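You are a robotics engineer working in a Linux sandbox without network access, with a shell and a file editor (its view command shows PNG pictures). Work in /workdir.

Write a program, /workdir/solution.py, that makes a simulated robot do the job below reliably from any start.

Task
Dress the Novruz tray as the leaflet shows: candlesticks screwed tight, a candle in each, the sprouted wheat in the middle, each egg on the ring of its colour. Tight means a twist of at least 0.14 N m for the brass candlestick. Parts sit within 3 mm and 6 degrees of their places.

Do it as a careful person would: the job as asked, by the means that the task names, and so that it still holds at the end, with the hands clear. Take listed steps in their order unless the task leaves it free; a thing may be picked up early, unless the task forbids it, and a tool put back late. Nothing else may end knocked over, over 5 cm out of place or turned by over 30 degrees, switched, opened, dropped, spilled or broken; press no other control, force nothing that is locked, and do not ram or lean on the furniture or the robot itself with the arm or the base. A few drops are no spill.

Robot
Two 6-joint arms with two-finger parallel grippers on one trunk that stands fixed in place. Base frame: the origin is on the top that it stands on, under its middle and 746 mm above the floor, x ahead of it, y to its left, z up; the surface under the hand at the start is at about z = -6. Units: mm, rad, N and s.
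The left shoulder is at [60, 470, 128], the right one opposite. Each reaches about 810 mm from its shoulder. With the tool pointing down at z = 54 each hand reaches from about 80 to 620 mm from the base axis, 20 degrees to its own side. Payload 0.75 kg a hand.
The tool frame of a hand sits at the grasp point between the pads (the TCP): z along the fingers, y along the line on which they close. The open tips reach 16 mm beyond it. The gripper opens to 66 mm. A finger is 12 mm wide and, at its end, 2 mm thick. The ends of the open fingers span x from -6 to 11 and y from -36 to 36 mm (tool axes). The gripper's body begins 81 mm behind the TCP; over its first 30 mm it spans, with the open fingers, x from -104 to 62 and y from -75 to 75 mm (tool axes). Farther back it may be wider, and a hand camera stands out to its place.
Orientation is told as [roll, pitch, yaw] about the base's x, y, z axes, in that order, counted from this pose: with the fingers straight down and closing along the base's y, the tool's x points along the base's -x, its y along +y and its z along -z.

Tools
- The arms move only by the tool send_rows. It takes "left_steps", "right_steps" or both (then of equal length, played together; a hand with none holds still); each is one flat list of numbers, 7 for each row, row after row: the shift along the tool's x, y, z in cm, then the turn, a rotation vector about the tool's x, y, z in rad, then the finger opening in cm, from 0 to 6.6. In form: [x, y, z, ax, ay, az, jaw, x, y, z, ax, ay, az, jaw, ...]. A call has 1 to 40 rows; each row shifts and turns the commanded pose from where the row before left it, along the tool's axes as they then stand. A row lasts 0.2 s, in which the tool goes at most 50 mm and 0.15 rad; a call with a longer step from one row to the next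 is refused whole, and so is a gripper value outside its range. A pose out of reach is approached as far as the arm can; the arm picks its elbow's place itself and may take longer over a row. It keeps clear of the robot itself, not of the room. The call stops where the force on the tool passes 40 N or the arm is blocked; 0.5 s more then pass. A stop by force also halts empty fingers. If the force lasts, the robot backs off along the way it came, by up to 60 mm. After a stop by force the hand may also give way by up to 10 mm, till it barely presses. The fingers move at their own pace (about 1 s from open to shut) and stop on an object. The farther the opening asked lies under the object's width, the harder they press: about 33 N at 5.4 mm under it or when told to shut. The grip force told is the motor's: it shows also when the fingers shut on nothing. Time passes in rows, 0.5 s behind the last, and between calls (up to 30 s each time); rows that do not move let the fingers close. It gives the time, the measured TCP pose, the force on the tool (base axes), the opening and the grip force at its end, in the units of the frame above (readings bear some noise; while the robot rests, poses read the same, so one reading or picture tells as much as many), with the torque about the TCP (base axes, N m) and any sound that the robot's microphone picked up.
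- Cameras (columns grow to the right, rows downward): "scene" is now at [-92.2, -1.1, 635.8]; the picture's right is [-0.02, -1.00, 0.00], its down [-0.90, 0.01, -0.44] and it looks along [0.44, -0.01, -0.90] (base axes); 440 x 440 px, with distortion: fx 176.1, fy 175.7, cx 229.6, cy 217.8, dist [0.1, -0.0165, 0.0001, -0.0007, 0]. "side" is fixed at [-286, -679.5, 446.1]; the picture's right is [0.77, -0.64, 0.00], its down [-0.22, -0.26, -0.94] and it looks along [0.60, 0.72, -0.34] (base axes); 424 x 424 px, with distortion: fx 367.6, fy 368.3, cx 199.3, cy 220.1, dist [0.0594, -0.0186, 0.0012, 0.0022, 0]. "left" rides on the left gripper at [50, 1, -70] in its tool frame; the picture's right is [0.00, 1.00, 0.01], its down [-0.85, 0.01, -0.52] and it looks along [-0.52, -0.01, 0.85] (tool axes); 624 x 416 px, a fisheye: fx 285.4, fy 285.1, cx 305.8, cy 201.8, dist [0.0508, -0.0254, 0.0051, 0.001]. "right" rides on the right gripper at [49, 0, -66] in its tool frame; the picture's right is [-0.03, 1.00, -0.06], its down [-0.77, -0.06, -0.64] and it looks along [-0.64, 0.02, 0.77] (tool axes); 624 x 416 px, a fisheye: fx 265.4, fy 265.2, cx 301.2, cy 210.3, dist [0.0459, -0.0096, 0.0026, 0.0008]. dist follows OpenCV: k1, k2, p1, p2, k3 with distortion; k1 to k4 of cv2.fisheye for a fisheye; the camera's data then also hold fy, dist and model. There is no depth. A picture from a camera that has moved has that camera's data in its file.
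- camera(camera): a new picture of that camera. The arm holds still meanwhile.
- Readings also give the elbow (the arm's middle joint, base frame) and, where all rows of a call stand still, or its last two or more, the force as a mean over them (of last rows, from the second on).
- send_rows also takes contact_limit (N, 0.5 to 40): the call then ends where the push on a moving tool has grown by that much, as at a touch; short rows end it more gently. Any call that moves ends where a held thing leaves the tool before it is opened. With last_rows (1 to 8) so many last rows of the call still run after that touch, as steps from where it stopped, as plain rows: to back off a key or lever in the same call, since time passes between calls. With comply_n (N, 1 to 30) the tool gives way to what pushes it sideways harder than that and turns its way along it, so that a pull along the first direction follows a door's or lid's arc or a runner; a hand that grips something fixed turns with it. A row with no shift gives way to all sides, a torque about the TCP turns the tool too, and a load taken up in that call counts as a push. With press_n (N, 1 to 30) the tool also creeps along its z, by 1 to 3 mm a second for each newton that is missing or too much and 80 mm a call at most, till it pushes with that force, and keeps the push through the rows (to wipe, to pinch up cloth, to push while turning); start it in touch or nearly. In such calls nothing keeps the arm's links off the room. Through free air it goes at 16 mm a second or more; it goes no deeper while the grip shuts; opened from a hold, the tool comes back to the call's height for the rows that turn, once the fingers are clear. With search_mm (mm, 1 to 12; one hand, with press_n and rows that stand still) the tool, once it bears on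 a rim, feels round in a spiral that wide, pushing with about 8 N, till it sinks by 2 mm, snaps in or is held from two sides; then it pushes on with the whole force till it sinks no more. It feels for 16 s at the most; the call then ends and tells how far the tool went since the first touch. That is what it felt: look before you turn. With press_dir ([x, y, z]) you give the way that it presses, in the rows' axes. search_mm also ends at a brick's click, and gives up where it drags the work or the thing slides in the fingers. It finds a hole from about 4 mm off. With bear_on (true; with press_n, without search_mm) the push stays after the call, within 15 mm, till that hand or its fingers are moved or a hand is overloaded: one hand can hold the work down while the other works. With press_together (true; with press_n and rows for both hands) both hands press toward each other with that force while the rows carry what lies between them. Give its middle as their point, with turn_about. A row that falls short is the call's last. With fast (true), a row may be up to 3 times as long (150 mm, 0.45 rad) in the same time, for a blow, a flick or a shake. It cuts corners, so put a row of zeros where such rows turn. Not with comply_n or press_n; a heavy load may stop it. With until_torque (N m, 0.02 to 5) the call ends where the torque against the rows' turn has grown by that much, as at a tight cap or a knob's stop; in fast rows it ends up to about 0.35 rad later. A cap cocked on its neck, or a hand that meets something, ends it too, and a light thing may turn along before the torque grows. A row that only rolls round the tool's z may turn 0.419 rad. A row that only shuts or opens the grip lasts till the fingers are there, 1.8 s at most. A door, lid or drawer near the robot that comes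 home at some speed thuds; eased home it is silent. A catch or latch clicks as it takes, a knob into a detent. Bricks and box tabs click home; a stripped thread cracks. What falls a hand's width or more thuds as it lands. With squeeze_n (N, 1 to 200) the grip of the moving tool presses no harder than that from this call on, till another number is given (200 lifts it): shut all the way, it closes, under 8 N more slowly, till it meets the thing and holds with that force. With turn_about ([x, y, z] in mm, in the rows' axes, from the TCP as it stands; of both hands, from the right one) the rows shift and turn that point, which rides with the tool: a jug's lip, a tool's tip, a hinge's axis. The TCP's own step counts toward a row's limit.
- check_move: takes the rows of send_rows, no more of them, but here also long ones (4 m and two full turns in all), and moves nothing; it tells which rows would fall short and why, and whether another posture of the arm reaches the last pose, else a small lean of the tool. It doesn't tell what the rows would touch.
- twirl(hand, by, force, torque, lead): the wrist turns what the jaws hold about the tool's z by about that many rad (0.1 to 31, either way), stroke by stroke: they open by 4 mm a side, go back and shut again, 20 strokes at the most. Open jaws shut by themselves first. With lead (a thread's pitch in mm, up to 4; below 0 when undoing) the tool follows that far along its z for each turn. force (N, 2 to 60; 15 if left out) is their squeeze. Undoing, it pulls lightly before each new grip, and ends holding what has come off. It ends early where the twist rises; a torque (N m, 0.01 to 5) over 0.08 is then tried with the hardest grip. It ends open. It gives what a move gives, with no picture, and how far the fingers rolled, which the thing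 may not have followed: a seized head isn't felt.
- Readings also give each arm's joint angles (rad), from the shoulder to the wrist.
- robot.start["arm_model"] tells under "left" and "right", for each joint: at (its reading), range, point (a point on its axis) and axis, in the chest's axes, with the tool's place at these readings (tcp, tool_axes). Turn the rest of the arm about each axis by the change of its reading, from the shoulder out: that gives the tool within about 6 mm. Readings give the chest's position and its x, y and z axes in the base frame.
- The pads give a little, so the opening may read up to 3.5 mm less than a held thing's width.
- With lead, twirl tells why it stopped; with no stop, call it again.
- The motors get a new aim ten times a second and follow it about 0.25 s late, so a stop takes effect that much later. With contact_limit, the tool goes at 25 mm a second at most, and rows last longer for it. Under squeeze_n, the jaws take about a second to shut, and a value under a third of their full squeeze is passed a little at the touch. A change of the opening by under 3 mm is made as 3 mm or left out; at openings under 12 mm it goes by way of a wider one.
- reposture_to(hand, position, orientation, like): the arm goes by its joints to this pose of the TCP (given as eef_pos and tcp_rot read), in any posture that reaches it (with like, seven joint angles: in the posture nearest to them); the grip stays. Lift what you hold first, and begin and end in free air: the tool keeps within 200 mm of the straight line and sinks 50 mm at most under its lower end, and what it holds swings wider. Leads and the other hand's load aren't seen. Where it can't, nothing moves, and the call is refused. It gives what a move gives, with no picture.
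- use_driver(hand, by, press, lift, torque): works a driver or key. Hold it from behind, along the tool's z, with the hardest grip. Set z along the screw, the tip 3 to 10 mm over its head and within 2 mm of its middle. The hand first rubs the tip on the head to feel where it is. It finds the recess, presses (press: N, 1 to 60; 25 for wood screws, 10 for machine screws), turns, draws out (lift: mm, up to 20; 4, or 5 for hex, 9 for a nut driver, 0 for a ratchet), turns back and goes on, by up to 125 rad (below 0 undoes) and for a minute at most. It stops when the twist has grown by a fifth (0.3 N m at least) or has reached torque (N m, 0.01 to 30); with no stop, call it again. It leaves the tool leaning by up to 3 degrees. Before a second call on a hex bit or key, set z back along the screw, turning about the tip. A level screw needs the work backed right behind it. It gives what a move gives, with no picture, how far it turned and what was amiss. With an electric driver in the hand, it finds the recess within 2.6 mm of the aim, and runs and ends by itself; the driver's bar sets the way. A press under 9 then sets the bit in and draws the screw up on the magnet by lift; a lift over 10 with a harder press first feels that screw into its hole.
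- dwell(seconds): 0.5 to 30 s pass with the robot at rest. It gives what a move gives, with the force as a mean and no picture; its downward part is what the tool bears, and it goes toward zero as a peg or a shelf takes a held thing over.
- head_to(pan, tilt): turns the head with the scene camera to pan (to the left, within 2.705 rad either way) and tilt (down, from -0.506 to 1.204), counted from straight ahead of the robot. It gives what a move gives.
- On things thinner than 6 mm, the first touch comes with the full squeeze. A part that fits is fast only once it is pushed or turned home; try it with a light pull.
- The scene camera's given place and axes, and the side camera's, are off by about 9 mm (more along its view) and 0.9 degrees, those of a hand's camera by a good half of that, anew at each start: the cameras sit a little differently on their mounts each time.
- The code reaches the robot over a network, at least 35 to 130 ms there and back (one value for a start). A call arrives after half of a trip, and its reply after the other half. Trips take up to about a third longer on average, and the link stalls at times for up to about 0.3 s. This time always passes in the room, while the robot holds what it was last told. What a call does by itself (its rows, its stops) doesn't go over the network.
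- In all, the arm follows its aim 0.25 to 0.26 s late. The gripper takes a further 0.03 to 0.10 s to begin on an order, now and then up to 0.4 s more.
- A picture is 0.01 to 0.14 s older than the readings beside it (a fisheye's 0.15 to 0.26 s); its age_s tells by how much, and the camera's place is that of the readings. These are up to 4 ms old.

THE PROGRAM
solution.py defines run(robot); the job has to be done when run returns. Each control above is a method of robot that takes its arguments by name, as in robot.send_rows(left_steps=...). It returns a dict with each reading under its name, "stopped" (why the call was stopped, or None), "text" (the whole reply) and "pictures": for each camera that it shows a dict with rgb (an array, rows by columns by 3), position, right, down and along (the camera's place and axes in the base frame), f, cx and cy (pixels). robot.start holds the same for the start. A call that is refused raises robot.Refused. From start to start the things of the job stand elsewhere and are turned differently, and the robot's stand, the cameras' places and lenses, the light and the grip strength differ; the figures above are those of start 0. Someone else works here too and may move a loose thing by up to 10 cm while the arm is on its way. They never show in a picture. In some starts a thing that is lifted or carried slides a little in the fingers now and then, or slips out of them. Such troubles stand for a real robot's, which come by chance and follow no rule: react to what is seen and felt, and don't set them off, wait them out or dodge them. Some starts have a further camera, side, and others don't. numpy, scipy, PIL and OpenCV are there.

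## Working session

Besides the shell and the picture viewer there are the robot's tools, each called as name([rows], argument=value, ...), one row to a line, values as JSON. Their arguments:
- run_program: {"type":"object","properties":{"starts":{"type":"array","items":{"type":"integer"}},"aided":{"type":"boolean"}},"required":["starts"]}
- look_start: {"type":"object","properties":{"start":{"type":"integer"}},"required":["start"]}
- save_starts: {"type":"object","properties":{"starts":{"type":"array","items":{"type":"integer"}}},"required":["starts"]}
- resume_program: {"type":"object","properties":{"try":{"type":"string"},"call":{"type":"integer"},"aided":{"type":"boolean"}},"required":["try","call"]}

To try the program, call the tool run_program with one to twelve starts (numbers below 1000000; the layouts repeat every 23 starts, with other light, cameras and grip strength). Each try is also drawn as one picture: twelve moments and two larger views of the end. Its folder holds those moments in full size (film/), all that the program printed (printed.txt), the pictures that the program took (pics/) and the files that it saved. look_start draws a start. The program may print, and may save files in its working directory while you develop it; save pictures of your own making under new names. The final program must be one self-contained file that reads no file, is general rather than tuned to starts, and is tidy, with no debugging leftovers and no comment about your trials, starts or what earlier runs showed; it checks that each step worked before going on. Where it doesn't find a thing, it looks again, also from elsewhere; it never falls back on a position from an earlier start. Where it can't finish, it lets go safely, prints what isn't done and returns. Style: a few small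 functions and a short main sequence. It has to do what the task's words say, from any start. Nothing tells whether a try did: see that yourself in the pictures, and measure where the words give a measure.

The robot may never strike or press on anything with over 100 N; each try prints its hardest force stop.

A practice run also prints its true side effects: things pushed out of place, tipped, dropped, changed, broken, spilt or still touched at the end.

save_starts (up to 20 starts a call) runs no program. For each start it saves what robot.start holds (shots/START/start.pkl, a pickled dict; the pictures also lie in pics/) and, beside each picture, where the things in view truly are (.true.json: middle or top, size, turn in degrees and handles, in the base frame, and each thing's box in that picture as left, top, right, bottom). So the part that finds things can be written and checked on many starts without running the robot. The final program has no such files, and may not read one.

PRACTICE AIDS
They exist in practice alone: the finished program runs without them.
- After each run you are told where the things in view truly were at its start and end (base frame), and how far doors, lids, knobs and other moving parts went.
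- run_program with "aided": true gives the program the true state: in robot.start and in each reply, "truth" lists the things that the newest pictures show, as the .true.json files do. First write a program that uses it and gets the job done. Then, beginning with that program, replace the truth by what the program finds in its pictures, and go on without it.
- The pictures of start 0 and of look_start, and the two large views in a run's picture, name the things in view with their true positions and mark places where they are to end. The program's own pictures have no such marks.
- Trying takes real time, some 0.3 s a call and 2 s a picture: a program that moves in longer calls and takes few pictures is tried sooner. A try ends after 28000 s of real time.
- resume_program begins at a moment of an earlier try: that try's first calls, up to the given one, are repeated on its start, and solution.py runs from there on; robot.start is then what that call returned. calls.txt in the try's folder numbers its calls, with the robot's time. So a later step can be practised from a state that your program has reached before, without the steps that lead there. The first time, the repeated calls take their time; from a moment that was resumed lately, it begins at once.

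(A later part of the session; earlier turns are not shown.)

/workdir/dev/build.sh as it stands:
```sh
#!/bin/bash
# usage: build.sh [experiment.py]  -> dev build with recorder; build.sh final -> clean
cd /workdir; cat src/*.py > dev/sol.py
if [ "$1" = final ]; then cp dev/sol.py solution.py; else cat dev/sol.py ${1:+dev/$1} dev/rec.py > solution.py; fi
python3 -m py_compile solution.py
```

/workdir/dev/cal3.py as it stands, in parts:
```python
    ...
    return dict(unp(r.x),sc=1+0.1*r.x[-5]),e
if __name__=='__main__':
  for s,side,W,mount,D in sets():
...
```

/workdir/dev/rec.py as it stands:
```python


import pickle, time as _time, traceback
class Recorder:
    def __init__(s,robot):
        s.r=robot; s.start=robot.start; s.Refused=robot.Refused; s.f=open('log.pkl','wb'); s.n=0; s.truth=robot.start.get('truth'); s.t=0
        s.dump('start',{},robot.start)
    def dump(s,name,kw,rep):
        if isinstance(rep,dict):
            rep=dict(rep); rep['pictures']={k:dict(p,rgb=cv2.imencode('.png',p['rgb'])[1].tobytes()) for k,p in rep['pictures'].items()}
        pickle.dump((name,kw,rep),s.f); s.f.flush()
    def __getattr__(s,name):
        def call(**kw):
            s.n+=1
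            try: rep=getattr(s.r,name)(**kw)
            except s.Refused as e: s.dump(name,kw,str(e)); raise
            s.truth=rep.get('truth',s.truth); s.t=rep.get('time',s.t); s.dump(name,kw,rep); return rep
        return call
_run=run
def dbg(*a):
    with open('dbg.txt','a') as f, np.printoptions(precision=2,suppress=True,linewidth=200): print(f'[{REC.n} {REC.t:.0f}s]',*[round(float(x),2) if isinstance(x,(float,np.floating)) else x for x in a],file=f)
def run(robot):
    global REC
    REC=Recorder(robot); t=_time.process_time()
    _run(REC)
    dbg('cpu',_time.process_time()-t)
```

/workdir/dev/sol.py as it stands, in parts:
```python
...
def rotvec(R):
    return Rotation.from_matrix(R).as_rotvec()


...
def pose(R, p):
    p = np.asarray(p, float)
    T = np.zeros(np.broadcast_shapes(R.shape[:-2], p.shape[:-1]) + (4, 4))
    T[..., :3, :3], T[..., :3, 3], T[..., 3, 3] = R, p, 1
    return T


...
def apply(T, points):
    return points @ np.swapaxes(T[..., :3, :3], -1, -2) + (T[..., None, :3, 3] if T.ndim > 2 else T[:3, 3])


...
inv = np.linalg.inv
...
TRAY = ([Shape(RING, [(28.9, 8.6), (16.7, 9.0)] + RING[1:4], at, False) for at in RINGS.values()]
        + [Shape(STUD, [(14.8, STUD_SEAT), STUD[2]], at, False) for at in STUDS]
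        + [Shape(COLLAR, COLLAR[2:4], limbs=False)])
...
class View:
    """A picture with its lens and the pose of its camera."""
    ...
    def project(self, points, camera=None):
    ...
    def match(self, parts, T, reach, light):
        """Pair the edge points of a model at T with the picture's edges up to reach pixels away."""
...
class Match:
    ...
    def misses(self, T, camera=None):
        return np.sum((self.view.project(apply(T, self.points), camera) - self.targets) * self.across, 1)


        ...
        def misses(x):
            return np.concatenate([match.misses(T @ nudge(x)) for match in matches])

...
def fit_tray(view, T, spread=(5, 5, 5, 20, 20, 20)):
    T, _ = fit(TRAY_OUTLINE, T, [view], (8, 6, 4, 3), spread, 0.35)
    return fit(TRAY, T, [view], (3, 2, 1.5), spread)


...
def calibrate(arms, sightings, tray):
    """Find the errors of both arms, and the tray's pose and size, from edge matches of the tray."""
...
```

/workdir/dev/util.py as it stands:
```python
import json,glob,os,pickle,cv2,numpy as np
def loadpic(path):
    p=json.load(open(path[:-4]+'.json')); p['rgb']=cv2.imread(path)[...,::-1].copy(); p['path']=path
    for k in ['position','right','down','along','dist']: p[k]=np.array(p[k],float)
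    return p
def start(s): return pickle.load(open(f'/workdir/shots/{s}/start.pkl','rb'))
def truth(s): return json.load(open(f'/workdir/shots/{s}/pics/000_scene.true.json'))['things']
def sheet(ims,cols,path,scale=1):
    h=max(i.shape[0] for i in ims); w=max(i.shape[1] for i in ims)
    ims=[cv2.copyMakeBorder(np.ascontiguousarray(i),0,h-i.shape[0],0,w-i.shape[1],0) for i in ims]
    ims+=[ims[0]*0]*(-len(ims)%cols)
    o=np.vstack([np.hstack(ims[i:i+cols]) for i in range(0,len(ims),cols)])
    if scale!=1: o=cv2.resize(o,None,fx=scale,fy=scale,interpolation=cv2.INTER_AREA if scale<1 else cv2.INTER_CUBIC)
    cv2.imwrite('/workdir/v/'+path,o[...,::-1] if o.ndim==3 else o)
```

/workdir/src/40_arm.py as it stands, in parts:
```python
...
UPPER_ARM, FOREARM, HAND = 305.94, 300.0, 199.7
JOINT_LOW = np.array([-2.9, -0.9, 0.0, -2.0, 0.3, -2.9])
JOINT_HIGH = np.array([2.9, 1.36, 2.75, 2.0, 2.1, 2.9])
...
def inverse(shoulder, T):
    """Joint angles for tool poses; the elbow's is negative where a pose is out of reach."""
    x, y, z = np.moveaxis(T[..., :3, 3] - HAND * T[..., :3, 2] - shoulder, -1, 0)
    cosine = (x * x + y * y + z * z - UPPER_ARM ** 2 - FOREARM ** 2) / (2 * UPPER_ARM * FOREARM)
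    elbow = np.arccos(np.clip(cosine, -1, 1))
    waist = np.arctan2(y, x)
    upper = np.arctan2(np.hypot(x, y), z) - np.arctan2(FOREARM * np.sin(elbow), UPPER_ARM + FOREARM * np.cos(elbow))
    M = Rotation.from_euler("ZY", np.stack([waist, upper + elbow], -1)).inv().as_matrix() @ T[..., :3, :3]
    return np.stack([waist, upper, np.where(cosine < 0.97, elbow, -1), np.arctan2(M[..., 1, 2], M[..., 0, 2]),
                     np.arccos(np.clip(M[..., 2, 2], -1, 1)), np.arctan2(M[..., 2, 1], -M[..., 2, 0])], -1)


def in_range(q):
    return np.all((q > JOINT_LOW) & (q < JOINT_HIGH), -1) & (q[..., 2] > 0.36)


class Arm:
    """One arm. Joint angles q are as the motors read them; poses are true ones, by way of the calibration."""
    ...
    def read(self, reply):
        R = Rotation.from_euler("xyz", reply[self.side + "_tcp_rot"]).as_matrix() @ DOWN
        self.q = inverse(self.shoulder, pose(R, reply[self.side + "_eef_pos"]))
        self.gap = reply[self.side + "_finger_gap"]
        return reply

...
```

run_program(starts=[0,4,18,22], aided=true)

```text
start 0: the program ran to its end; ended at 140 s after 104 calls; force stops 0; side effects: none; picture: runs/005_start0/film.png
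truly, at the start (base frame, mm): copper novruz tray middle [317.0, -15.0, 4.0], turned -93.0 degrees; green dyed egg middle [375.0, 382.0, 16.0], turned 86.0 degrees; blue dyed egg middle [486.0, 238.0, 16.0], turned -142.0 degrees; yellow dyed egg middle [271.0, 152.0, 16.0], turned -87.0 degrees; red dyed egg middle [228.0, 331.0, 24.0], turned -118.0 degrees; red novruz candle middle [366.0, -251.0, 68.0], turned -176.0 degrees; red novruz candle middle [400.0, -307.0, 68.0], turned 104.0 degrees; pot of sprouted wheat middle [359.0, -399.0, 54.0], turned 2.0 degrees; brass candlestick middle [308.0, -233.0, 23.0], turned -143.0 degrees; brass candlestick middle [278.0, -351.0, 23.0], turned -14.0 degrees; egg stand middle [309.0, 261.0, 4.0], turned -93.0 degrees; candle board middle [337.0, -307.0, 12.0], turned -85.0 degrees; leaflet middle [588.0, 3.0, 126.0], turned -91.0 degrees; blue jeans middle [380.0, 513.0, 28.0], its own corners (two of the hem, then the upper outer ends) [[546.0, 578.0, 17.0], [400.0, 615.0, 20.0], [293.0, 608.0, -4.0], [352.0, 514.0, 0.0]], the middle of its top edge [293.0, 524.0, -5.0], 24% lying open
truly, at the end (base frame, mm): copper novruz tray middle [317.0, -15.0, 4.0], turned -93.0 degrees; green dyed egg middle [375.0, 382.0, 16.0], turned 86.0 degrees; blue dyed egg middle [486.0, 238.0, 16.0], turned -142.0 degrees; yellow dyed egg middle [271.0, 152.0, 16.0], turned -87.0 degrees; red dyed egg middle [228.0, 331.0, 24.0], turned -118.0 degrees; red novruz candle middle [366.0, -251.0, 68.0], turned -176.0 degrees; red novruz candle middle [400.0, -307.0, 68.0], turned 104.0 degrees; pot of sprouted wheat middle [359.0, -399.0, 54.0], turned 2.0 degrees; brass candlestick middle [308.0, -233.0, 23.0], turned -143.0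 degrees; brass candlestick middle [278.0, -351.0, 23.0], turned -14.0 degrees; candle board middle [337.0, -307.0, 12.0], turned -85.0 degrees; egg stand middle [309.0, 261.0, 4.0], turned -93.0 degrees; leaflet middle [598.0, -14.0, 126.0], turned -95.0 degrees

start 4: the program ran to its end; ended at 106 s after 83 calls; force stops 0; side effects: none; picture: runs/005_start4/film.png
truly, at the start (base frame, mm): copper novruz tray middle [227.0, 12.0, 8.0], turned 163.0 degrees; green dyed egg middle [238.0, 382.0, 18.0], turned 157.0 degrees; blue dyed egg middle [373.0, 336.0, 35.0], turned -174.0 degrees; yellow dyed egg middle [298.0, 260.0, 35.0], turned 12.0 degrees; red dyed egg middle [359.0, 224.0, 27.0], turned 154.0 degrees; red novruz candle middle [321.0, -192.0, 65.0], turned 106.0 degrees; red novruz candle middle [313.0, -248.0, 65.0], turned -34.0 degrees; pot of sprouted wheat middle [61.0, -254.0, 23.0], turned 67.0 degrees; brass candlestick middle [234.0, -314.0, 25.0], turned 161.0 degrees; brass candlestick middle [333.0, -349.0, 17.0], turned 26.0 degrees; leaflet middle [516.0, -78.0, 131.0], turned -89.0 degrees; candle board middle [257.0, -234.0, 14.0], turned -99.0 degrees; egg stand middle [336.0, 298.0, 8.0], turned -90.0 degrees; yellow t-shirt middle [311.0, -505.0, 34.0], its own corners (two of the hem, then the upper outer ends) [[324.0, -425.0, 0.0], [335.0, -503.0, 0.0], [212.0, -511.0, -1.0], [390.0, -453.0, 1.0]], the middle of its top edge [249.0, -591.0, 0.0], 17% lying open
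truly, at the end (base frame, mm): copper novruz tray middle [227.0, 12.0, 8.0], turned 163.0 degrees; green dyed egg middle [238.0, 382.0, 18.0], turned 157.0 degrees; blue dyed egg middle [373.0, 336.0, 35.0], turned -174.0 degrees; yellow dyed egg middle [298.0, 260.0, 35.0], turned 12.0 degrees; red dyed egg middle [359.0, 224.0, 27.0], turned 154.0 degrees; red novruz candle middle [321.0, -192.0, 65.0], turned 106.0 degrees; red novruz candle middle [313.0, -248.0, 65.0], turned -34.0 degrees; pot of sprouted wheat middle [61.0, -254.0, 23.0], turned 67.0 degrees; brass candlestick middle [234.0, -314.0, 25.0], turned 161.0 degrees; brass candlestick middle [333.0, -349.0, 17.0], turned 26.0 degrees; yellow t-shirt middle [311.0, -505.0, 34.0], its own corners (two of the hem, then the upper outer ends) [[324.0, -425.0, 0.0], [335.0, -503.0, 0.0], [212.0, -511.0, -1.0], [390.0, -453.0, 1.0]], the middle of its top edge [249.0, -591.0, 0.0], 17% lying open; blue jeans middle [419.0, 547.0, 33.0], its own corners (two of the hem, then the upper outer ends) [[593.0, 583.0, 22.0], [455.0, 645.0, 24.0], [349.0, 655.0, 1.0], [392.0, 553.0, 5.0]], the middle of its top edge [336.0, 572.0, 0.0], 24% lying open; egg stand middle [336.0, 298.0, 8.0], turned -90.0 degrees; spool of red ribbon middle [540.0, -559.0, 35.0], turned -73.0 degrees; candle board middle [257.0, -234.0, 14.0], turned -99.0 degrees; tin of metal polish middle [578.0, -461.0, 31.0], turned -136.0 degrees

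start 18: the program ran to its end; ended at 74 s after 59 calls; force stops 1, the hardest at 56 N; side effects: none; picture: runs/005_start18/film.png
truly, at the start (base frame, mm): copper novruz tray middle [253.0, 77.0, 4.0], turned -101.0 degrees; green dyed egg middle [229.0, 337.0, 26.0], turned 175.0 degrees; blue dyed egg middle [225.0, 454.0, 16.0], turned 121.0 degrees; yellow dyed egg middle [419.0, 424.0, 16.0], turned 4.0 degrees; red dyed egg middle [379.0, 288.0, 24.0], turned 35.0 degrees; red novruz candle middle [313.0, -141.0, 69.0], turned 28.0 degrees; red novruz candle middle [307.0, -205.0, 69.0], turned -68.0 degrees; pot of sprouted wheat middle [188.0, -141.0, 55.0], turned -157.0 degrees; brass candlestick middle [311.0, -74.0, 15.0], turned 106.0 degrees; brass candlestick middle [134.0, -264.0, 21.0], turned 162.0 degrees; leaflet middle [542.0, 22.0, 126.0], turned -89.0 degrees; egg stand middle [284.0, 349.0, 4.0], turned -78.0 degrees; candle board middle [244.0, -194.0, 12.0], turned -95.0 degrees; blue jeans middle [386.0, 594.0, 28.0], its own corners (two of the hem, then the upper outer ends) [[558.0, 639.0, 18.0], [417.0, 693.0, 20.0], [310.0, 698.0, -4.0], [358.0, 598.0, 0.0]], the middle of its top edge [301.0, 615.0, -5.0], 24% lying open
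truly, at the end (base frame, mm): copper novruz tray middle [253.0, 77.0, 4.0], turned -101.0 degrees; green dyed egg middle [229.0, 337.0, 26.0], turned 175.0 degrees; blue dyed egg middle [225.0, 454.0, 16.0], turned 121.0 degrees; yellow dyed egg middle [419.0, 424.0, 16.0], turned 4.0 degrees; red dyed egg middle [379.0, 288.0, 24.0], turned 35.0 degrees; red novruz candle middle [223.0, -256.0, 69.0], turned -3.0 degrees; red novruz candle middle [181.0, -313.0, 70.0], turned -93.0 degrees; pot of sprouted wheat middle [113.0, -196.0, 55.0], turned 174.0 degrees; brass candlestick middle [311.0, -74.0, 15.0], turned 106.0 degrees; brass candlestick middle [26.0, -276.0, 21.0], turned 88.0 degrees; yellow t-shirt middle [329.0, -462.0, 29.0], its own corners (two of the hem, then the upper outer ends) [[338.0, -382.0, -5.0], [352.0, -458.0, -5.0], [230.0, -473.0, -5.0], [406.0, -406.0, -3.0]], the middle of its top edge [271.0, -550.0, -5.0], 17% lying open; blue jeans middle [386.0, 594.0, 28.0], its own corners (two of the hem, then the upper outer ends) [[558.0, 639.0, 18.0], [417.0, 693.0, 20.0], [310.0, 698.0, -4.0], [358.0, 598.0, 0.0]], the middle of its top edge [301.0, 615.0, -5.0], 24% lying open; spool of red ribbon middle [476.0, -493.0, 31.0], turned -57.0 degrees; egg stand middle [284.0, 349.0, 4.0], turned -78.0 degrees; candle board middle [137.0, -270.0, 12.0], turned -123.0 degrees; tin of metal polish middle [595.0, -397.0, 22.0], turned -61.0 degrees

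start 22: the program ran to its end; ended at 112 s after 83 calls; force stops 0; side effects: none; picture: runs/005_start22/film.png
truly, at the start (base frame, mm): copper novruz tray middle [240.0, -8.0, 2.0], turned -109.0 degrees; green dyed egg middle [362.0, 155.0, 13.0], turned -105.0 degrees; blue dyed egg middle [272.0, 270.0, 20.0], turned -7.0 degrees; yellow dyed egg middle [222.0, 424.0, 13.0], turned 104.0 degrees; red dyed egg middle [170.0, 160.0, 13.0], turned -123.0 degrees; red novruz candle middle [335.0, -223.0, 62.0], turned -178.0 degrees; red novruz candle middle [347.0, -281.0, 62.0], turned 6.0 degrees; pot of sprouted wheat middle [309.0, -466.0, 20.0], turned 11.0 degrees; brass candlestick middle [381.0, -319.0, 20.0], turned 101.0 degrees; brass candlestick middle [235.0, -346.0, 20.0], turned 101.0 degrees; leaflet middle [536.0, 61.0, 125.0], turned -95.0 degrees; candle board middle [288.0, -288.0, 9.0], turned -78.0 degrees; egg stand middle [263.0, 273.0, 2.0], turned -97.0 degrees; yellow t-shirt middle [375.0, -543.0, 26.0], its own corners (two of the hem, then the upper outer ends) [[379.0, -459.0, -6.0], [398.0, -535.0, -7.0], [277.0, -557.0, -7.0], [447.0, -479.0, -5.0]], the middle of its top edge [324.0, -632.0, -6.0], 17% lying open; tin of metal polish middle [632.0, -450.0, 20.0], turned -99.0 degrees; blue jeans middle [362.0, 518.0, 26.0], its own corners (two of the hem, then the upper outer ends) [[531.0, 574.0, 16.0], [387.0, 619.0, 18.0], [280.0, 617.0, -6.0], [335.0, 520.0, -1.0]], the middle of its top edge [276.0, 533.0, -6.0], 24% lying open
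truly, at the end (base frame, mm): copper novruz tray middle [240.0, -8.0, 2.0], turned -109.0 degrees; green dyed egg middle [362.0, 155.0, 13.0], turned -105.0 degrees; blue dyed egg middle [272.0, 270.0, 20.0], turned -7.0 degrees; yellow dyed egg middle [222.0, 424.0, 13.0], turned 104.0 degrees; red dyed egg middle [170.0, 160.0, 13.0], turned -123.0 degrees; red novruz candle middle [335.0, -223.0, 62.0], turned -178.0 degrees; red novruz candle middle [347.0, -281.0, 62.0], turned 6.0 degrees; pot of sprouted wheat middle [309.0, -466.0, 20.0], turned 11.0 degrees; brass candlestick middle [381.0, -319.0, 20.0], turned 101.0 degrees; brass candlestick middle [235.0, -346.0, 20.0], turned 101.0 degrees; blue jeans middle [362.0, 518.0, 26.0], its own corners (two of the hem, then the upper outer ends) [[531.0, 574.0, 16.0], [387.0, 619.0, 18.0], [280.0, 617.0, -6.0], [335.0, 520.0, -1.0]], the middle of its top edge [276.0, 533.0, -6.0], 24% lying open; yellow t-shirt middle [375.0, -543.0, 26.0], its own corners (two of the hem, then the upper outer ends) [[379.0, -459.0, -6.0], [398.0, -535.0, -7.0], [277.0, -557.0, -7.0], [447.0, -479.0, -5.0]], the middle of its top edge [324.0, -632.0, -6.0], 17% lying open; candle board middle [288.0, -288.0, 9.0], turned -78.0 degrees; egg stand middle [263.0, 273.0, 2.0], turned -97.0 degrees; spool of red ribbon middle [593.0, -610.0, 26.0], turned -75.0 degrees; tin of metal polish middle [632.0, -450.0, 20.0], turned -99.0 degrees
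```

```bash
cd /workdir; cat runs/005_start0/dbg.txt; grep -hv sight runs/005_start{4,18,22}/dbg.txt
```

```text
[0 0s] [[ -0.     1.05   0.   322.  ]
 [ -1.05  -0.     0.   -29.  ]
 [  0.     0.     1.05  -5.  ]
 [  0.     0.     0.     1.  ]]
[4 9s] sight 0.86 [  4.6   12.51 -26.12  -9.39  10.6   -2.85]
[6 11s] sight 0.87 [-2.62  2.57  6.87 -6.97 -2.5   2.37]
[8 14s] sight 0.86 [  0.57 -11.61   4.     6.05   3.59  -2.94]
[10 16s] sight 0.87 [ -2.27  12.26 -18.7   -0.27   9.59   6.32]
[12 19s] sight 0.88 [-1.45 -0.28  0.43 -3.19 -2.2   2.56]
[14 22s] sight 0.9 [  4.64 -22.55   6.82  -3.48  -1.37   0.07]
[16 25s] sight 0.88 [11.27 -2.44 -3.97  8.38 13.78 -5.1 ]
[18 28s] sight 0.85 [  7.69   9.32 -20.73 -17.31   2.94  13.16]
[21 35s] sight 0.86 [ -2.24   9.8  -12.74  -1.18  -3.2   -0.97]
[23 37s] sight 0.88 [ 3.45  9.36  7.44  0.77 -1.97  1.12]
[25 40s] sight 0.86 [ 0.31 -4.72 -2.81 -6.58  0.51  7.04]
[27 42s] sight 0.86 [  7.93   4.55 -10.07  -8.74  -3.77  -1.05]
[29 45s] sight 0.91 [  3.18  -5.61   8.14  -2.73 -10.58  -8.06]
[31 48s] sight 0.91 [ -4.95 -24.39  14.75   3.47  -7.64  -8.16]
[33 50s] sight 0.83 [  8.91  -2.76   5.91 -13.5  -15.67  13.15]
[35 54s] sight 0.85 [  4.22  11.08 -17.71  -0.75   4.65   0.72]
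[36 57s] [316.99 -16.05  -6.83] 282.27 -92.64 [0.24 0.21 0.37 0.28 0.24 0.26 0.37 0.4  0.22 0.21 0.36 0.25 0.16 0.18 0.38 0.32] {'name': 'copper novruz tray', 'centre': [317.0, -15.0, 4.0], 'size': [283.0, 283.0, 21.0], 'yaw': -93.0, 'tilt': 0, 'foot_top_z': [-6.0, 15.0]}
[36 57s] [  0.01  -0.01  -0.    -0.02   0.01   0.02   0.25   0.13   0.     0.35   0.47  -0.03  -0.49   0.09   0.14  -2.65   4.83 -11.07]
[36 57s] [ 0.01 -0.    0.   -0.02 -0.02  0.03  0.11  0.04  0.   -0.24 -0.74  0.03 -0.09 -0.12 -0.04  5.14 -3.74  0.69]
[84 115s] [-1.33  0.17  1.88  3.03  0.14 -3.04]
[104 139s] cpu 4.96
[0 0s] [[ -0.9   -0.29   0.   217.  ]
 [  0.29  -0.9    0.    13.  ]
 [  0.     0.     0.95  -5.  ]
 [  0.     0.     0.     1.  ]]
[36 55s] [230.98  12.68  -1.45] 255.24 161.76 [0.37 0.3  0.59 0.47 0.39 0.38 0.7  0.53 0.25 0.22 0.35 0.29 0.25 0.22 0.36 0.34] {'name': 'copper novruz tray', 'centre': [227.0, 12.0, 8.0], 'size': [255.0, 255.0, 19.0], 'yaw': 163.0, 'tilt': 0, 'foot_top_z': [-2.0, 17.0]}
[36 55s] [-0.02 -0.   -0.02  0.06 -0.01 -0.05  0.76  0.5  -0.   -0.89 -0.11 -0.17 -0.41  0.47  0.15  2.55 -0.36 -5.26]
[36 55s] [-0.03 -0.01  0.    0.04  0.01 -0.    0.12  0.1  -0.    0.54  0.12  0.17  0.03  0.43  0.26  3.17 -3.29  2.45]
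[83 106s] cpu 4.52
[0 0s] [[ -0.22   1.03   0.   268.  ]
 [ -1.03  -0.22   0.    76.  ]
 [  0.     0.     1.05  -5.  ]
 [  0.     0.     0.     1.  ]]
[24 32s] [253.07  75.51  -5.88] 287.73 -101.1 [0.23 0.26 0.3  0.23 2.76 0.21 0.32 0.27 0.6  1.21] {'name': 'copper novruz tray', 'centre': [253.0, 77.0, 4.0], 'size': [286.0, 286.0, 21.0], 'yaw': -101.0, 'tilt': 0, 'foot_top_z': [-6.0, 15.0]}
[24 32s] [-0.01 -0.01 -0.    0.02  0.    0.01  0.14  0.49 -0.    0.3  -0.95  0.01 -0.49  0.18  0.16  0.68  0.83 -0.63]
[24 32s] [ 0.02  0.01  0.   -0.03 -0.01 -0.01 -0.16  0.12  0.    0.01  0.96 -0.01 -0.   -0.03 -0.04  1.03  0.03 -0.47]
[59 74s] cpu 3.04
[0 0s] [[ -0.29   0.9    0.   232.  ]
 [ -0.9   -0.29   0.   -14.  ]
 [  0.     0.     0.95  -5.  ]
 [  0.     0.     0.     1.  ]]
[36 57s] [233.33  -9.82  -7.64] 263.87 -108.78 [0.28 0.29 0.48 0.29 0.19 0.25 0.52 0.46 0.26 0.25 0.44 0.32 0.24 0.22 0.42 0.42] {'name': 'copper novruz tray', 'centre': [240.0, -8.0, 2.0], 'size': [264.0, 264.0, 20.0], 'yaw': -109.0, 'tilt': 0, 'foot_top_z': [-8.0, 12.0]}
[36 57s] [-0.01 -0.01 -0.01  0.02  0.06 -0.03  0.5   0.65 -0.   -0.13 -1.18 -0.06  0.32  0.31  0.14  1.05  3.63 -3.44]
[36 57s] [-0.   -0.    0.01 -0.02  0.03 -0.   -0.01  0.04 -0.    0.09  1.07  0.07 -0.19  0.39  0.24 -2.72 -1.15  4.85]
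[83 112s] cpu 4.42
```

```bash
cd /workdir/dev; cat >> util.py <<'E'
def rundir(t,s=None):
    return f'/workdir/runs/{int(t):03d}_start{s}'
def readlog(d,pics=True):
    f=open(d+'/log.pkl','rb'); L=[]
    while True:
        try: n,k,r=pickle.load(f)
        except Exception: return L
        if isinstance(r,dict) and pics:
            for p in r['pictures'].values(): p['rgb']=cv2.imdecode(np.frombuffer(p['rgb'],np.uint8),1)
        L.append((n,k,r))
E
cat > calls.py <<'E'
import sys; from util import *
L=readlog(rundir(*sys.argv[1:3]),False); a,b=int(sys.argv[3]),int(sys.argv[4])
for i,(n,k,r) in list(enumerate(L))[a:b+1]:
    s=k.get('hand') or k.get('camera') or ('left' if 'left_steps' in k else 'right')
    kk={x:(len(v)//7 if 'steps' in x else v) for x,v in k.items() if x not in('like','orientation','position','hand')}
    if n=='camera' or isinstance(r,str): print(i,n,s,r if isinstance(r,str) else ''); continue
    extra={x:v for x,v in r.items() if not x.startswith(('left_','right_','chest','head','left j','right j')) and x not in('text','time','truth','pictures','arm_model') and v}
    print(i,r['time'],n if n!='send_rows' else '',kk,r[s+'_eef_pos'],r[s+'_tcp_rot'],'F',r[s+'_force'],'gap',r[s+'_finger_gap'],r[s+'_gripper_force'],extra or '')
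E
python3 calls.py 5 18 15 26 | cut -c1-330; python3 -c "
from util import *
f=sorted(glob.glob('../runs/005_start18/film/*'))[3:7]; print(f)
sheet([cv2.imread(x)[...,::-1] for x in f],4,'a.png')"
```

```text
15 20.5  {'left_steps': 8} [236.0, 298.7, 228.2] [0.764, 0.014, -2.723] F [3.4, -4.3, 4.2] gap 66.0 0.0 
16 camera left 
17 23.7  {'left_steps': 12} [150.4, 221.4, 278.7] [0.396, -0.225, -1.587] F [1.4, 5.2, -5.8] gap 66.0 0.0 
18 camera left 
19 27.1  {'left_steps': 13} [291.0, 487.4, 243.6] [-0.021, 0.0, 0.019] F [-4.1, -1.4, -4.0] gap 66.0 0.1 
20 27.9  {'right_steps': 23} [354.2, -23.4, 191.8] [-0.045, 0.026, 0.021] F [1.7, 2.0, -3.2] gap 66.0 0.2 {'right hand out of reach, approached as far as the arm can': 'row 1 (row 1: the arm is stretched; short by 15.0 mm and 0.122 rad)'}
21 camera right 
22 29.0  {'right_steps': 12} [354.3, -23.7, 196.8] [-0.035, 0.021, 0.021] F [-1.6, -1.9, -1.1] gap 66.0 0.0 {'right hand out of reach, approached as far as the arm can': 'row 1 (row 1: the arm is stretched; short by 33.0 mm and 0.122 rad)'}
23 camera right 
24 32.2  {'right_steps': 17} [221.8, -274.6, 52.5] [-0.145, 0.471, -0.782] F [-1.3, -2.1, 2.8] gap 65.3 0.0 {'stopped': 'stopped in row 11 (right hand): the force on the tool passed its limit at 56 N (the readings are from after the stop); the commanded pose is now the measured one', 'right hand out of reach, approached as far a
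25 camera scene 
26 35.2  {'left_steps': 10} [406.8, 209.7, 262.9] [-0.018, 0.149, 0.034] F [-11.9, 8.1, -6.6] gap 66.0 0.0 {'stops so far': '1, the hardest at 56 N'}
['../runs/005_start18/film/03_27s.png', '../runs/005_start18/film/04_32s.png', '../runs/005_start18/film/05_33s.png', '../runs/005_start18/film/06_39s.png']
```

View /workdir/v/a.png

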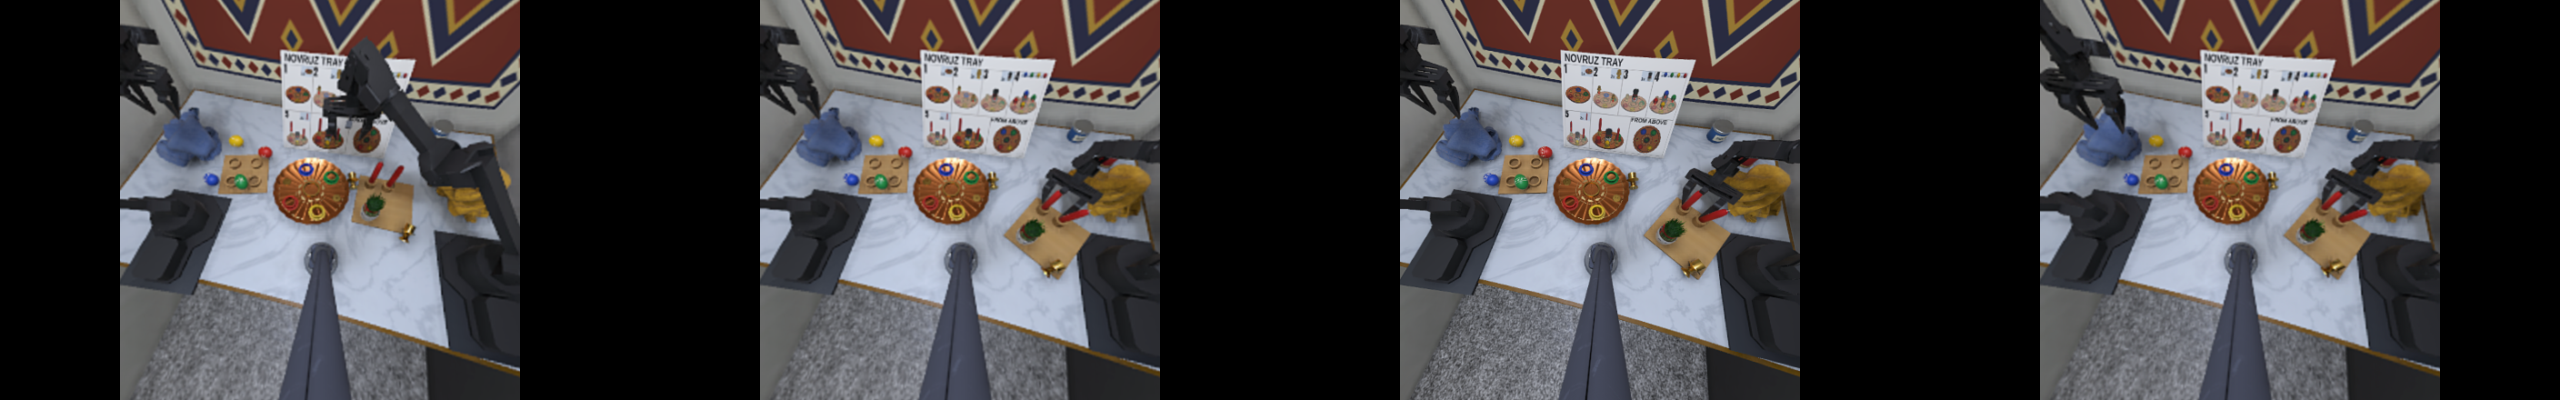

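```bash
cd /workdir; python3 - <<'E'
s=open('src/40_arm.py').read()
s=s.replace("np.where(cosine < 0.97, elbow, -1)","elbow").replace(" & (q[..., 2] > 0.36)","").replace("[-2.9, -0.9, 0.0, -2.0","[-2.9, -0.9, 0.36, -2.0").replace("the elbow's is negative where","the elbow's is zero where")
open('src/40_arm.py','w').write(s)
E
dev/build.sh; cd dev; cat > t2.py <<'E'
import sol; from sol import *; from util import *
np.set_printoptions(precision=2,suppress=True,linewidth=170)
for s in (4,22):
    d=rundir(5,s); out=pickle.load(open(d+'/out.pkl','rb')); L=readlog(d)
    class R: start=L[0][2]
    arms=[Arm(R,x) for x in ('left','right')]
    cams=[i for i,l in enumerate(L) if l[0]=='camera'][:16]
    S=[];seen=[]
    for k,(v,i) in enumerate(zip(out['views'],cams)):
        a=arms[k//8]; w=View(v['pic']); w.arm=a; w.q=inverse(a.shoulder,w.pose@inv(a.mount)); w.pose=v['pose']; a.read(L[i-1][2])
        T,sup=fit_tray(w,out['tray']); S.append(w.match(TRAY,T,1.5,.7)); seen.append((inv(w.pose)@T,(w.q-a.q)*1000,np.median(abs(S[-1].misses(T)))))
    tray,res=calibrate(arms,S,out['tray'])
    for m,(T,dq,r0),r in zip(S,seen,res):
        E=inv(tray)@m.view.pose@T; print(np.degrees(rotvec(E[:3,:3])),E[:3,3],round(r0,2),round(r,2),dq)
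E
python3 t2.py
```

```text
[-0.31 -0.33 -0.01] [ 0.36 -0.35  0.15] 0.33 0.36 [-1.23 -0.7   0.25  0.79 -0.27 -0.22]
[-0.59 -0.19  0.16] [ 0.08 -0.04  0.2 ] 0.25 0.3 [-0.3   0.07 -1.11 -0.04  0.29 -1.12]
[ 0.03  0.41 -0.07] [-0.09 -0.52  1.6 ] 0.53 0.6 [ 0.36 -1.46 -0.52 -0.03  0.57 -0.06]
[-0.1  -0.15  0.  ] [-0.72 -0.75  1.  ] 0.39 0.47 [ 0.6   0.36 -2.23 -0.77  1.02 -0.27]
[ 0.16 -0.29 -0.01] [ 0.29  0.07 -0.3 ] 0.34 0.4 [ 0.35 -2.06  3.21 -1.71 -1.83 -0.73]
[-0.09 -0.43 -0.02] [ 0.07  0.34 -0.21] 0.33 0.38 [ 0.56 -2.99  3.03 -0.78 -1.88  0.71]
[-0.72  0.29 -0.1 ] [ 0.39 -3.18  0.84] 0.52 0.7 [ 5.12 -1.    0.71 -2.14  1.31  5.97]
[-0.18  0.12  0.41] [ 0.62 -0.81  2.07] 0.46 0.53 [-1.92 -1.42  0.13  0.84  0.99 -1.47]
[-0.07 -0.02 -0.01] [ 0.06  0.02 -0.36] 0.23 0.25 [ 0.72  1.26 -2.31 -1.3   1.48 -0.03]
[-0.15 -0.09 -0.01] [-0.02 -0.07 -0.21] 0.18 0.22 [-0.09  0.4  -0.29  0.91 -0.04 -0.3 ]
[-0.02  0.14 -0.  ] [ 0.   -0.69 -0.3 ] 0.33 0.35 [ 1.09  0.76 -0.25 -1.09  0.17  2.36]
[-0.1   0.04 -0.03] [-0.   -0.47 -0.91] 0.28 0.3 [-0.04  1.18 -1.73  0.05  2.18  0.31]
[-0.12  0.03  0.07] [-0.06  0.08  0.1 ] 0.2 0.25 [ 0.08  0.13 -0.89  0.21  1.12 -1.01]
[-0.18  0.13 -0.07] [-0.03  0.01  0.19] 0.2 0.23 [-0.04 -0.52  0.8   0.36  1.03  0.44]
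[-0.02  0.03 -0.06] [ 0.06  0.19 -0.31] 0.32 0.36 [-4.08 -0.37  1.24  5.96  3.12 -5.76]
[-0.1  -0.11 -0.15] [-0.29 -0.26 -0.09] 0.32 0.33 [ 0.21 -0.32 -0.17  0.77 -0.46  0.78]
[0.17 0.35 0.06] [-0.06  0.1  -0.56] 0.27 0.28 [-0.08 -0.31  0.05  0.34  0.32 -0.6 ]
[-0.08  0.15  0.05] [ 0.   -0.06 -0.28] 0.24 0.29 [-0.24 -0.29 -1.28  0.87  2.26  0.63]
[ 0.34 -0.02 -0.06] [-0.06  0.7   0.67] 0.37 0.47 [ 0.96  0.14 -1.53  0.62  1.74  1.24]
[ 0.16  0.18 -0.06] [-0.19  0.08  0.04] 0.28 0.29 [ 0.2   1.44 -2.23  0.69  2.66  0.8 ]
[-0.01 -0.04  0.03] [-0.05 -0.02  0.04] 0.19 0.19 [ 0.12  1.4  -3.98  0.78  2.09 -0.32]
[-0.11  0.03 -0.04] [ 0.14 -0.04  0.13] 0.18 0.25 [-1.59  0.08 -1.06  1.76  0.31 -1.79]
[0.18 0.31 0.07] [-1.06 -0.02 -0.36] 0.38 0.52 [-1.6  -1.57 -0.58  3.92 -1.07 -4.22]
[-0.04  0.21  0.23] [-0.54  0.49  0.9 ] 0.33 0.47 [-2.12  1.27 -2.49  2.88  3.6  -2.09]
[-0.01  0.07 -0.01] [ 0.07 -0.01 -0.13] 0.26 0.27 [ 0.1  -0.96  0.63  0.54 -0.64  0.84]
[-0.04 -0.06 -0.02] [-0.1  -0.02 -0.08] 0.23 0.25 [ 0.66 -0.07 -0.07 -1.19 -0.62  1.65]
[ 0.02 -0.13  0.05] [1.03 0.53 0.87] 0.43 0.44 [-0.41 -1.74  0.48 -0.4   1.06  1.12]
[ 0.06 -0.18  0.03] [0.2  0.08 0.7 ] 0.29 0.32 [ 0.23 -1.99  1.41  0.05 -0.65  1.02]
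[-0.05  0.08  0.03] [ 0.05  0.05 -0.08] 0.22 0.24 [-0.64 -0.68  0.03  1.01  1.6  -0.29]
[-0.02  0.11 -0.02] [-0.04 -0.04  0.04] 0.21 0.22 [-1.9  -0.65  0.99  0.48 -0.23 -1.65]
[ 0.14 -0.04 -0.13] [0.82 0.38 0.59] 0.41 0.42 [-1.77 -0.71 -0.54 -0.97  2.6   1.66]
[ 0.18 -0.04 -0.02] [0.54 0.16 0.68] 0.4 0.42 [ 1.86 -0.83  0.74 -0.62  0.65  2.25]
```

```bash
cd /workdir/dev; cat >> util.py <<'E'
def overlay(view,items,zoom=3,pad=25,box=None,size=None):
    "items: list of (uv array, colour)"
    allp=np.vstack([u for u,c in items]) if box is None else np.array(box)
    H,W=view.rgb.shape[:2]
    x0,y0=np.clip(allp.min(0)-pad,0,[W-20,H-20]).astype(int); x1,y1=np.clip(allp.max(0)+pad,[x0+10,y0+10],[W,H]).astype(int)
    if size: zoom=size/max(x1-x0,y1-y0)
    im=cv2.resize(view.lens['rgb'][y0:y1,x0:x1],None,fx=zoom,fy=zoom,interpolation=cv2.INTER_CUBIC)
    for uv,c in items:
        for u in uv: cv2.circle(im,tuple(np.round((((u-[x0,y0]+.5)*zoom)-.5)*16).astype(int).tolist()),12,c,-1,cv2.LINE_AA,4)
    return im
def views_of(t,s,View):
    out=pickle.load(open(rundir(t,s)+'/out.pkl','rb')); V=[]
    for v in out['views']:
        w=View(v['pic']); w.pose=v['pose']; w.d=v; w.tag=v['tag']; V.append(w)
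    return out,V
E
cat > t3.py <<'E'
from sol import *; from util import *
out,V=views_of(5,22,View); ims=[]
for w in [V[2],V[14]]:
    T,sup=fit_tray(w,out['tray']); m=w.match(TRAY,T,1.5,.7); bad=abs(m.misses(T))>0.7; uv=w.project(apply(T,m.points))
    ims.append(overlay(w,[(uv[~bad],(0,255,255)),(uv[bad],(255,0,255))],size=900))
sheet(ims,2,'a.png')
ims=[]
for s in (0,4,22):
  out,V=views_of(5,s,View)
  for w in V:
    if 'stick' in w.tag or 'pot' in w.tag:
        cs=[np.array(t['centre']) for t in w.d['truth'] if t['name']==w.tag]; uv=w.project(np.array(cs)); u=uv[abs(uv[:,0]-310).argmin()]
        ims.append(overlay(w,[],box=[u,u],pad=62 if 'stick' in w.tag else 85,size=330))
sheet(ims,6,'b.png')
E
python3 t3.py
```

```text
(no output)
```

View /workdir/v/a.png

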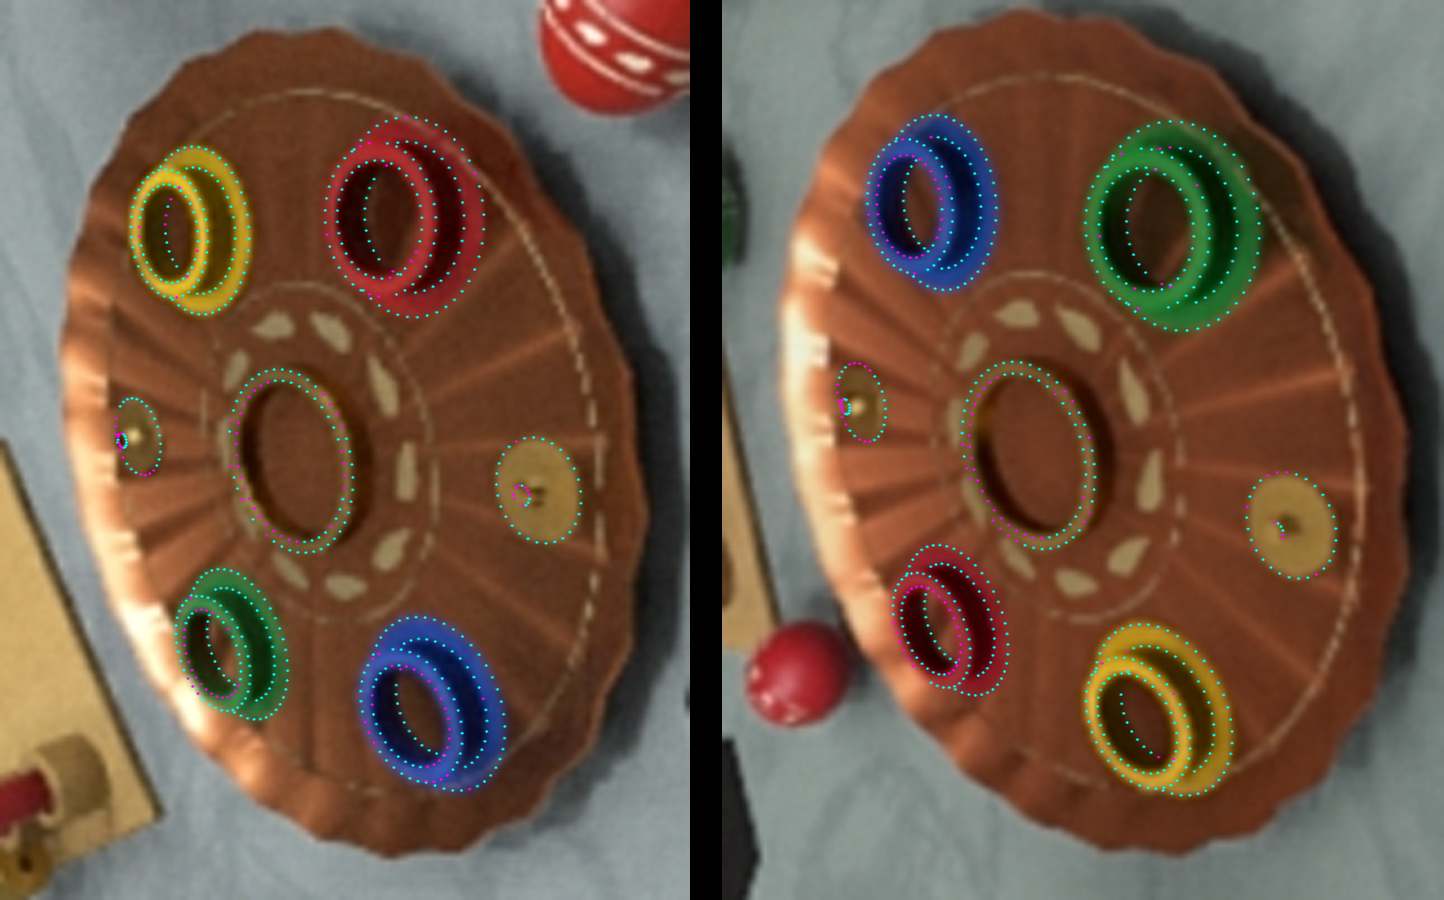

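View /workdir/v/b.png

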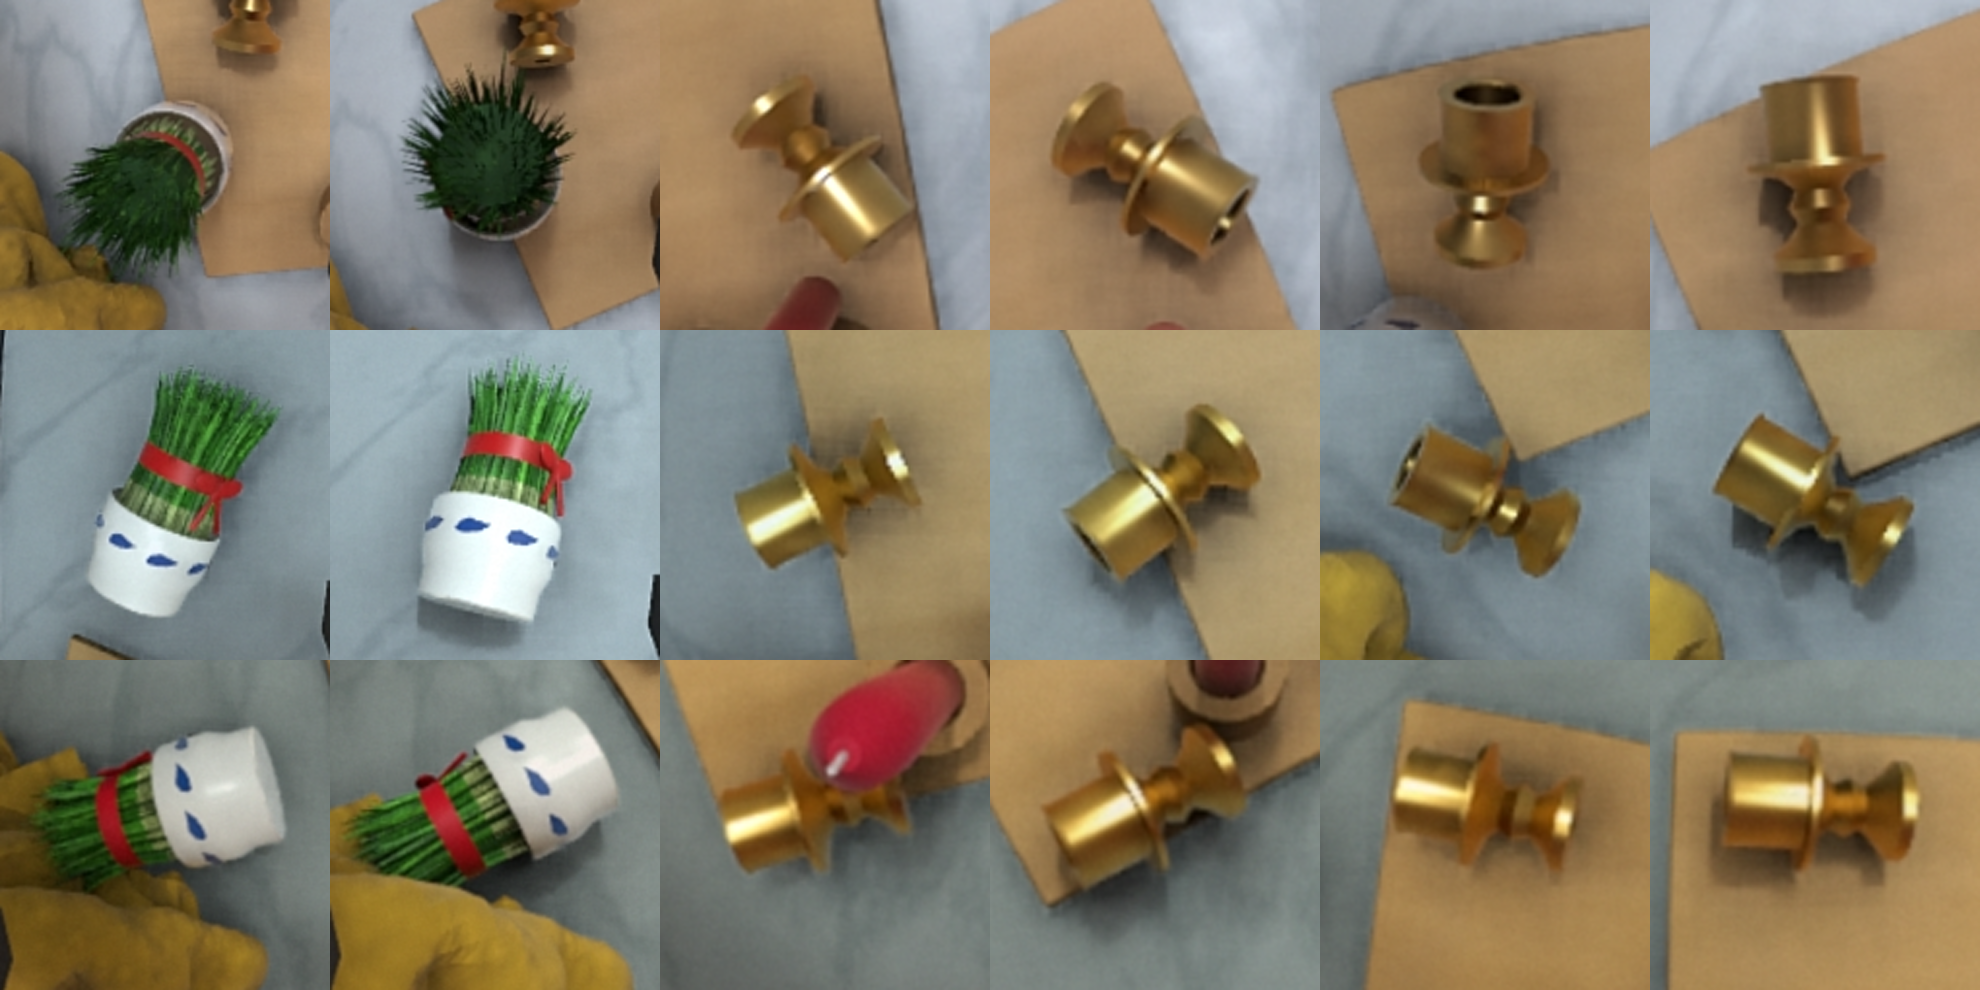

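```bash
cd /workdir/dev; cat > t4.py <<'E'
from sol import *; from util import *
np.set_printoptions(precision=2,suppress=True,linewidth=170)
def rect(w,T,e1,e2,r1,r2,res=0.25,step=10):
    a=np.arange(*r1,res); b=np.arange(*r2,res)
    P=a[None,:,None]*e1+b[:,None,None]*e2
    uv=np.float32(w.project(apply(T,P.reshape(-1,3))).reshape(len(b),len(a),2))
    im=cv2.remap(w.lens['rgb'],uv[...,0],uv[...,1],cv2.INTER_CUBIC)
    im=np.uint8(255*(im/255)**0.6); g=im.copy()
    for v in range(int(np.ceil(r1[0]/step)*step),r1[1],step):
        x=int((v-r1[0])/res); cv2.line(g,(x,0),(x,len(b)),(0,255,255),1); cv2.putText(im,str(v),(x+1,10),0,0.35,(255,255,0))
    for v in range(int(np.ceil(r2[0]/step)*step),r2[1],step):
        y=int((v-r2[0])/res); cv2.line(g,(0,y),(len(a),y),(0,255,255),1); cv2.putText(im,str(v),(0,y-1),0,0.35,(255,255,0))
    return cv2.addWeighted(im,.8,g,.2,0)
if __name__=='__main__':
    out,V=views_of(5,0,View); H=[w for w in V if w.tag in('hand','jaw')]
    for w in H:
        if w.tag=='hand': print(apply(inv(w.d['other']),w.pose[:3,3]),w.d['ogap'])
    sheet([w.lens['rgb'] for w in H],4,'a.png',0.7)
E
python3 t4.py
```

```text
[ 34.5  271.68 -21.35] 65.9
[-165.22  218.27  -21.36] 65.9
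[-271.85   36.21  -22.08] 65.9
[-217.33 -166.12  -21.8 ] 65.9
[ -37.5  -271.08  -22.55] 65.9
[ -37.83 -271.09  -23.16] 45.1
[ -37.83 -271.09  -23.16] 25.2
[ -37.83 -271.09  -23.16] 0.0
```

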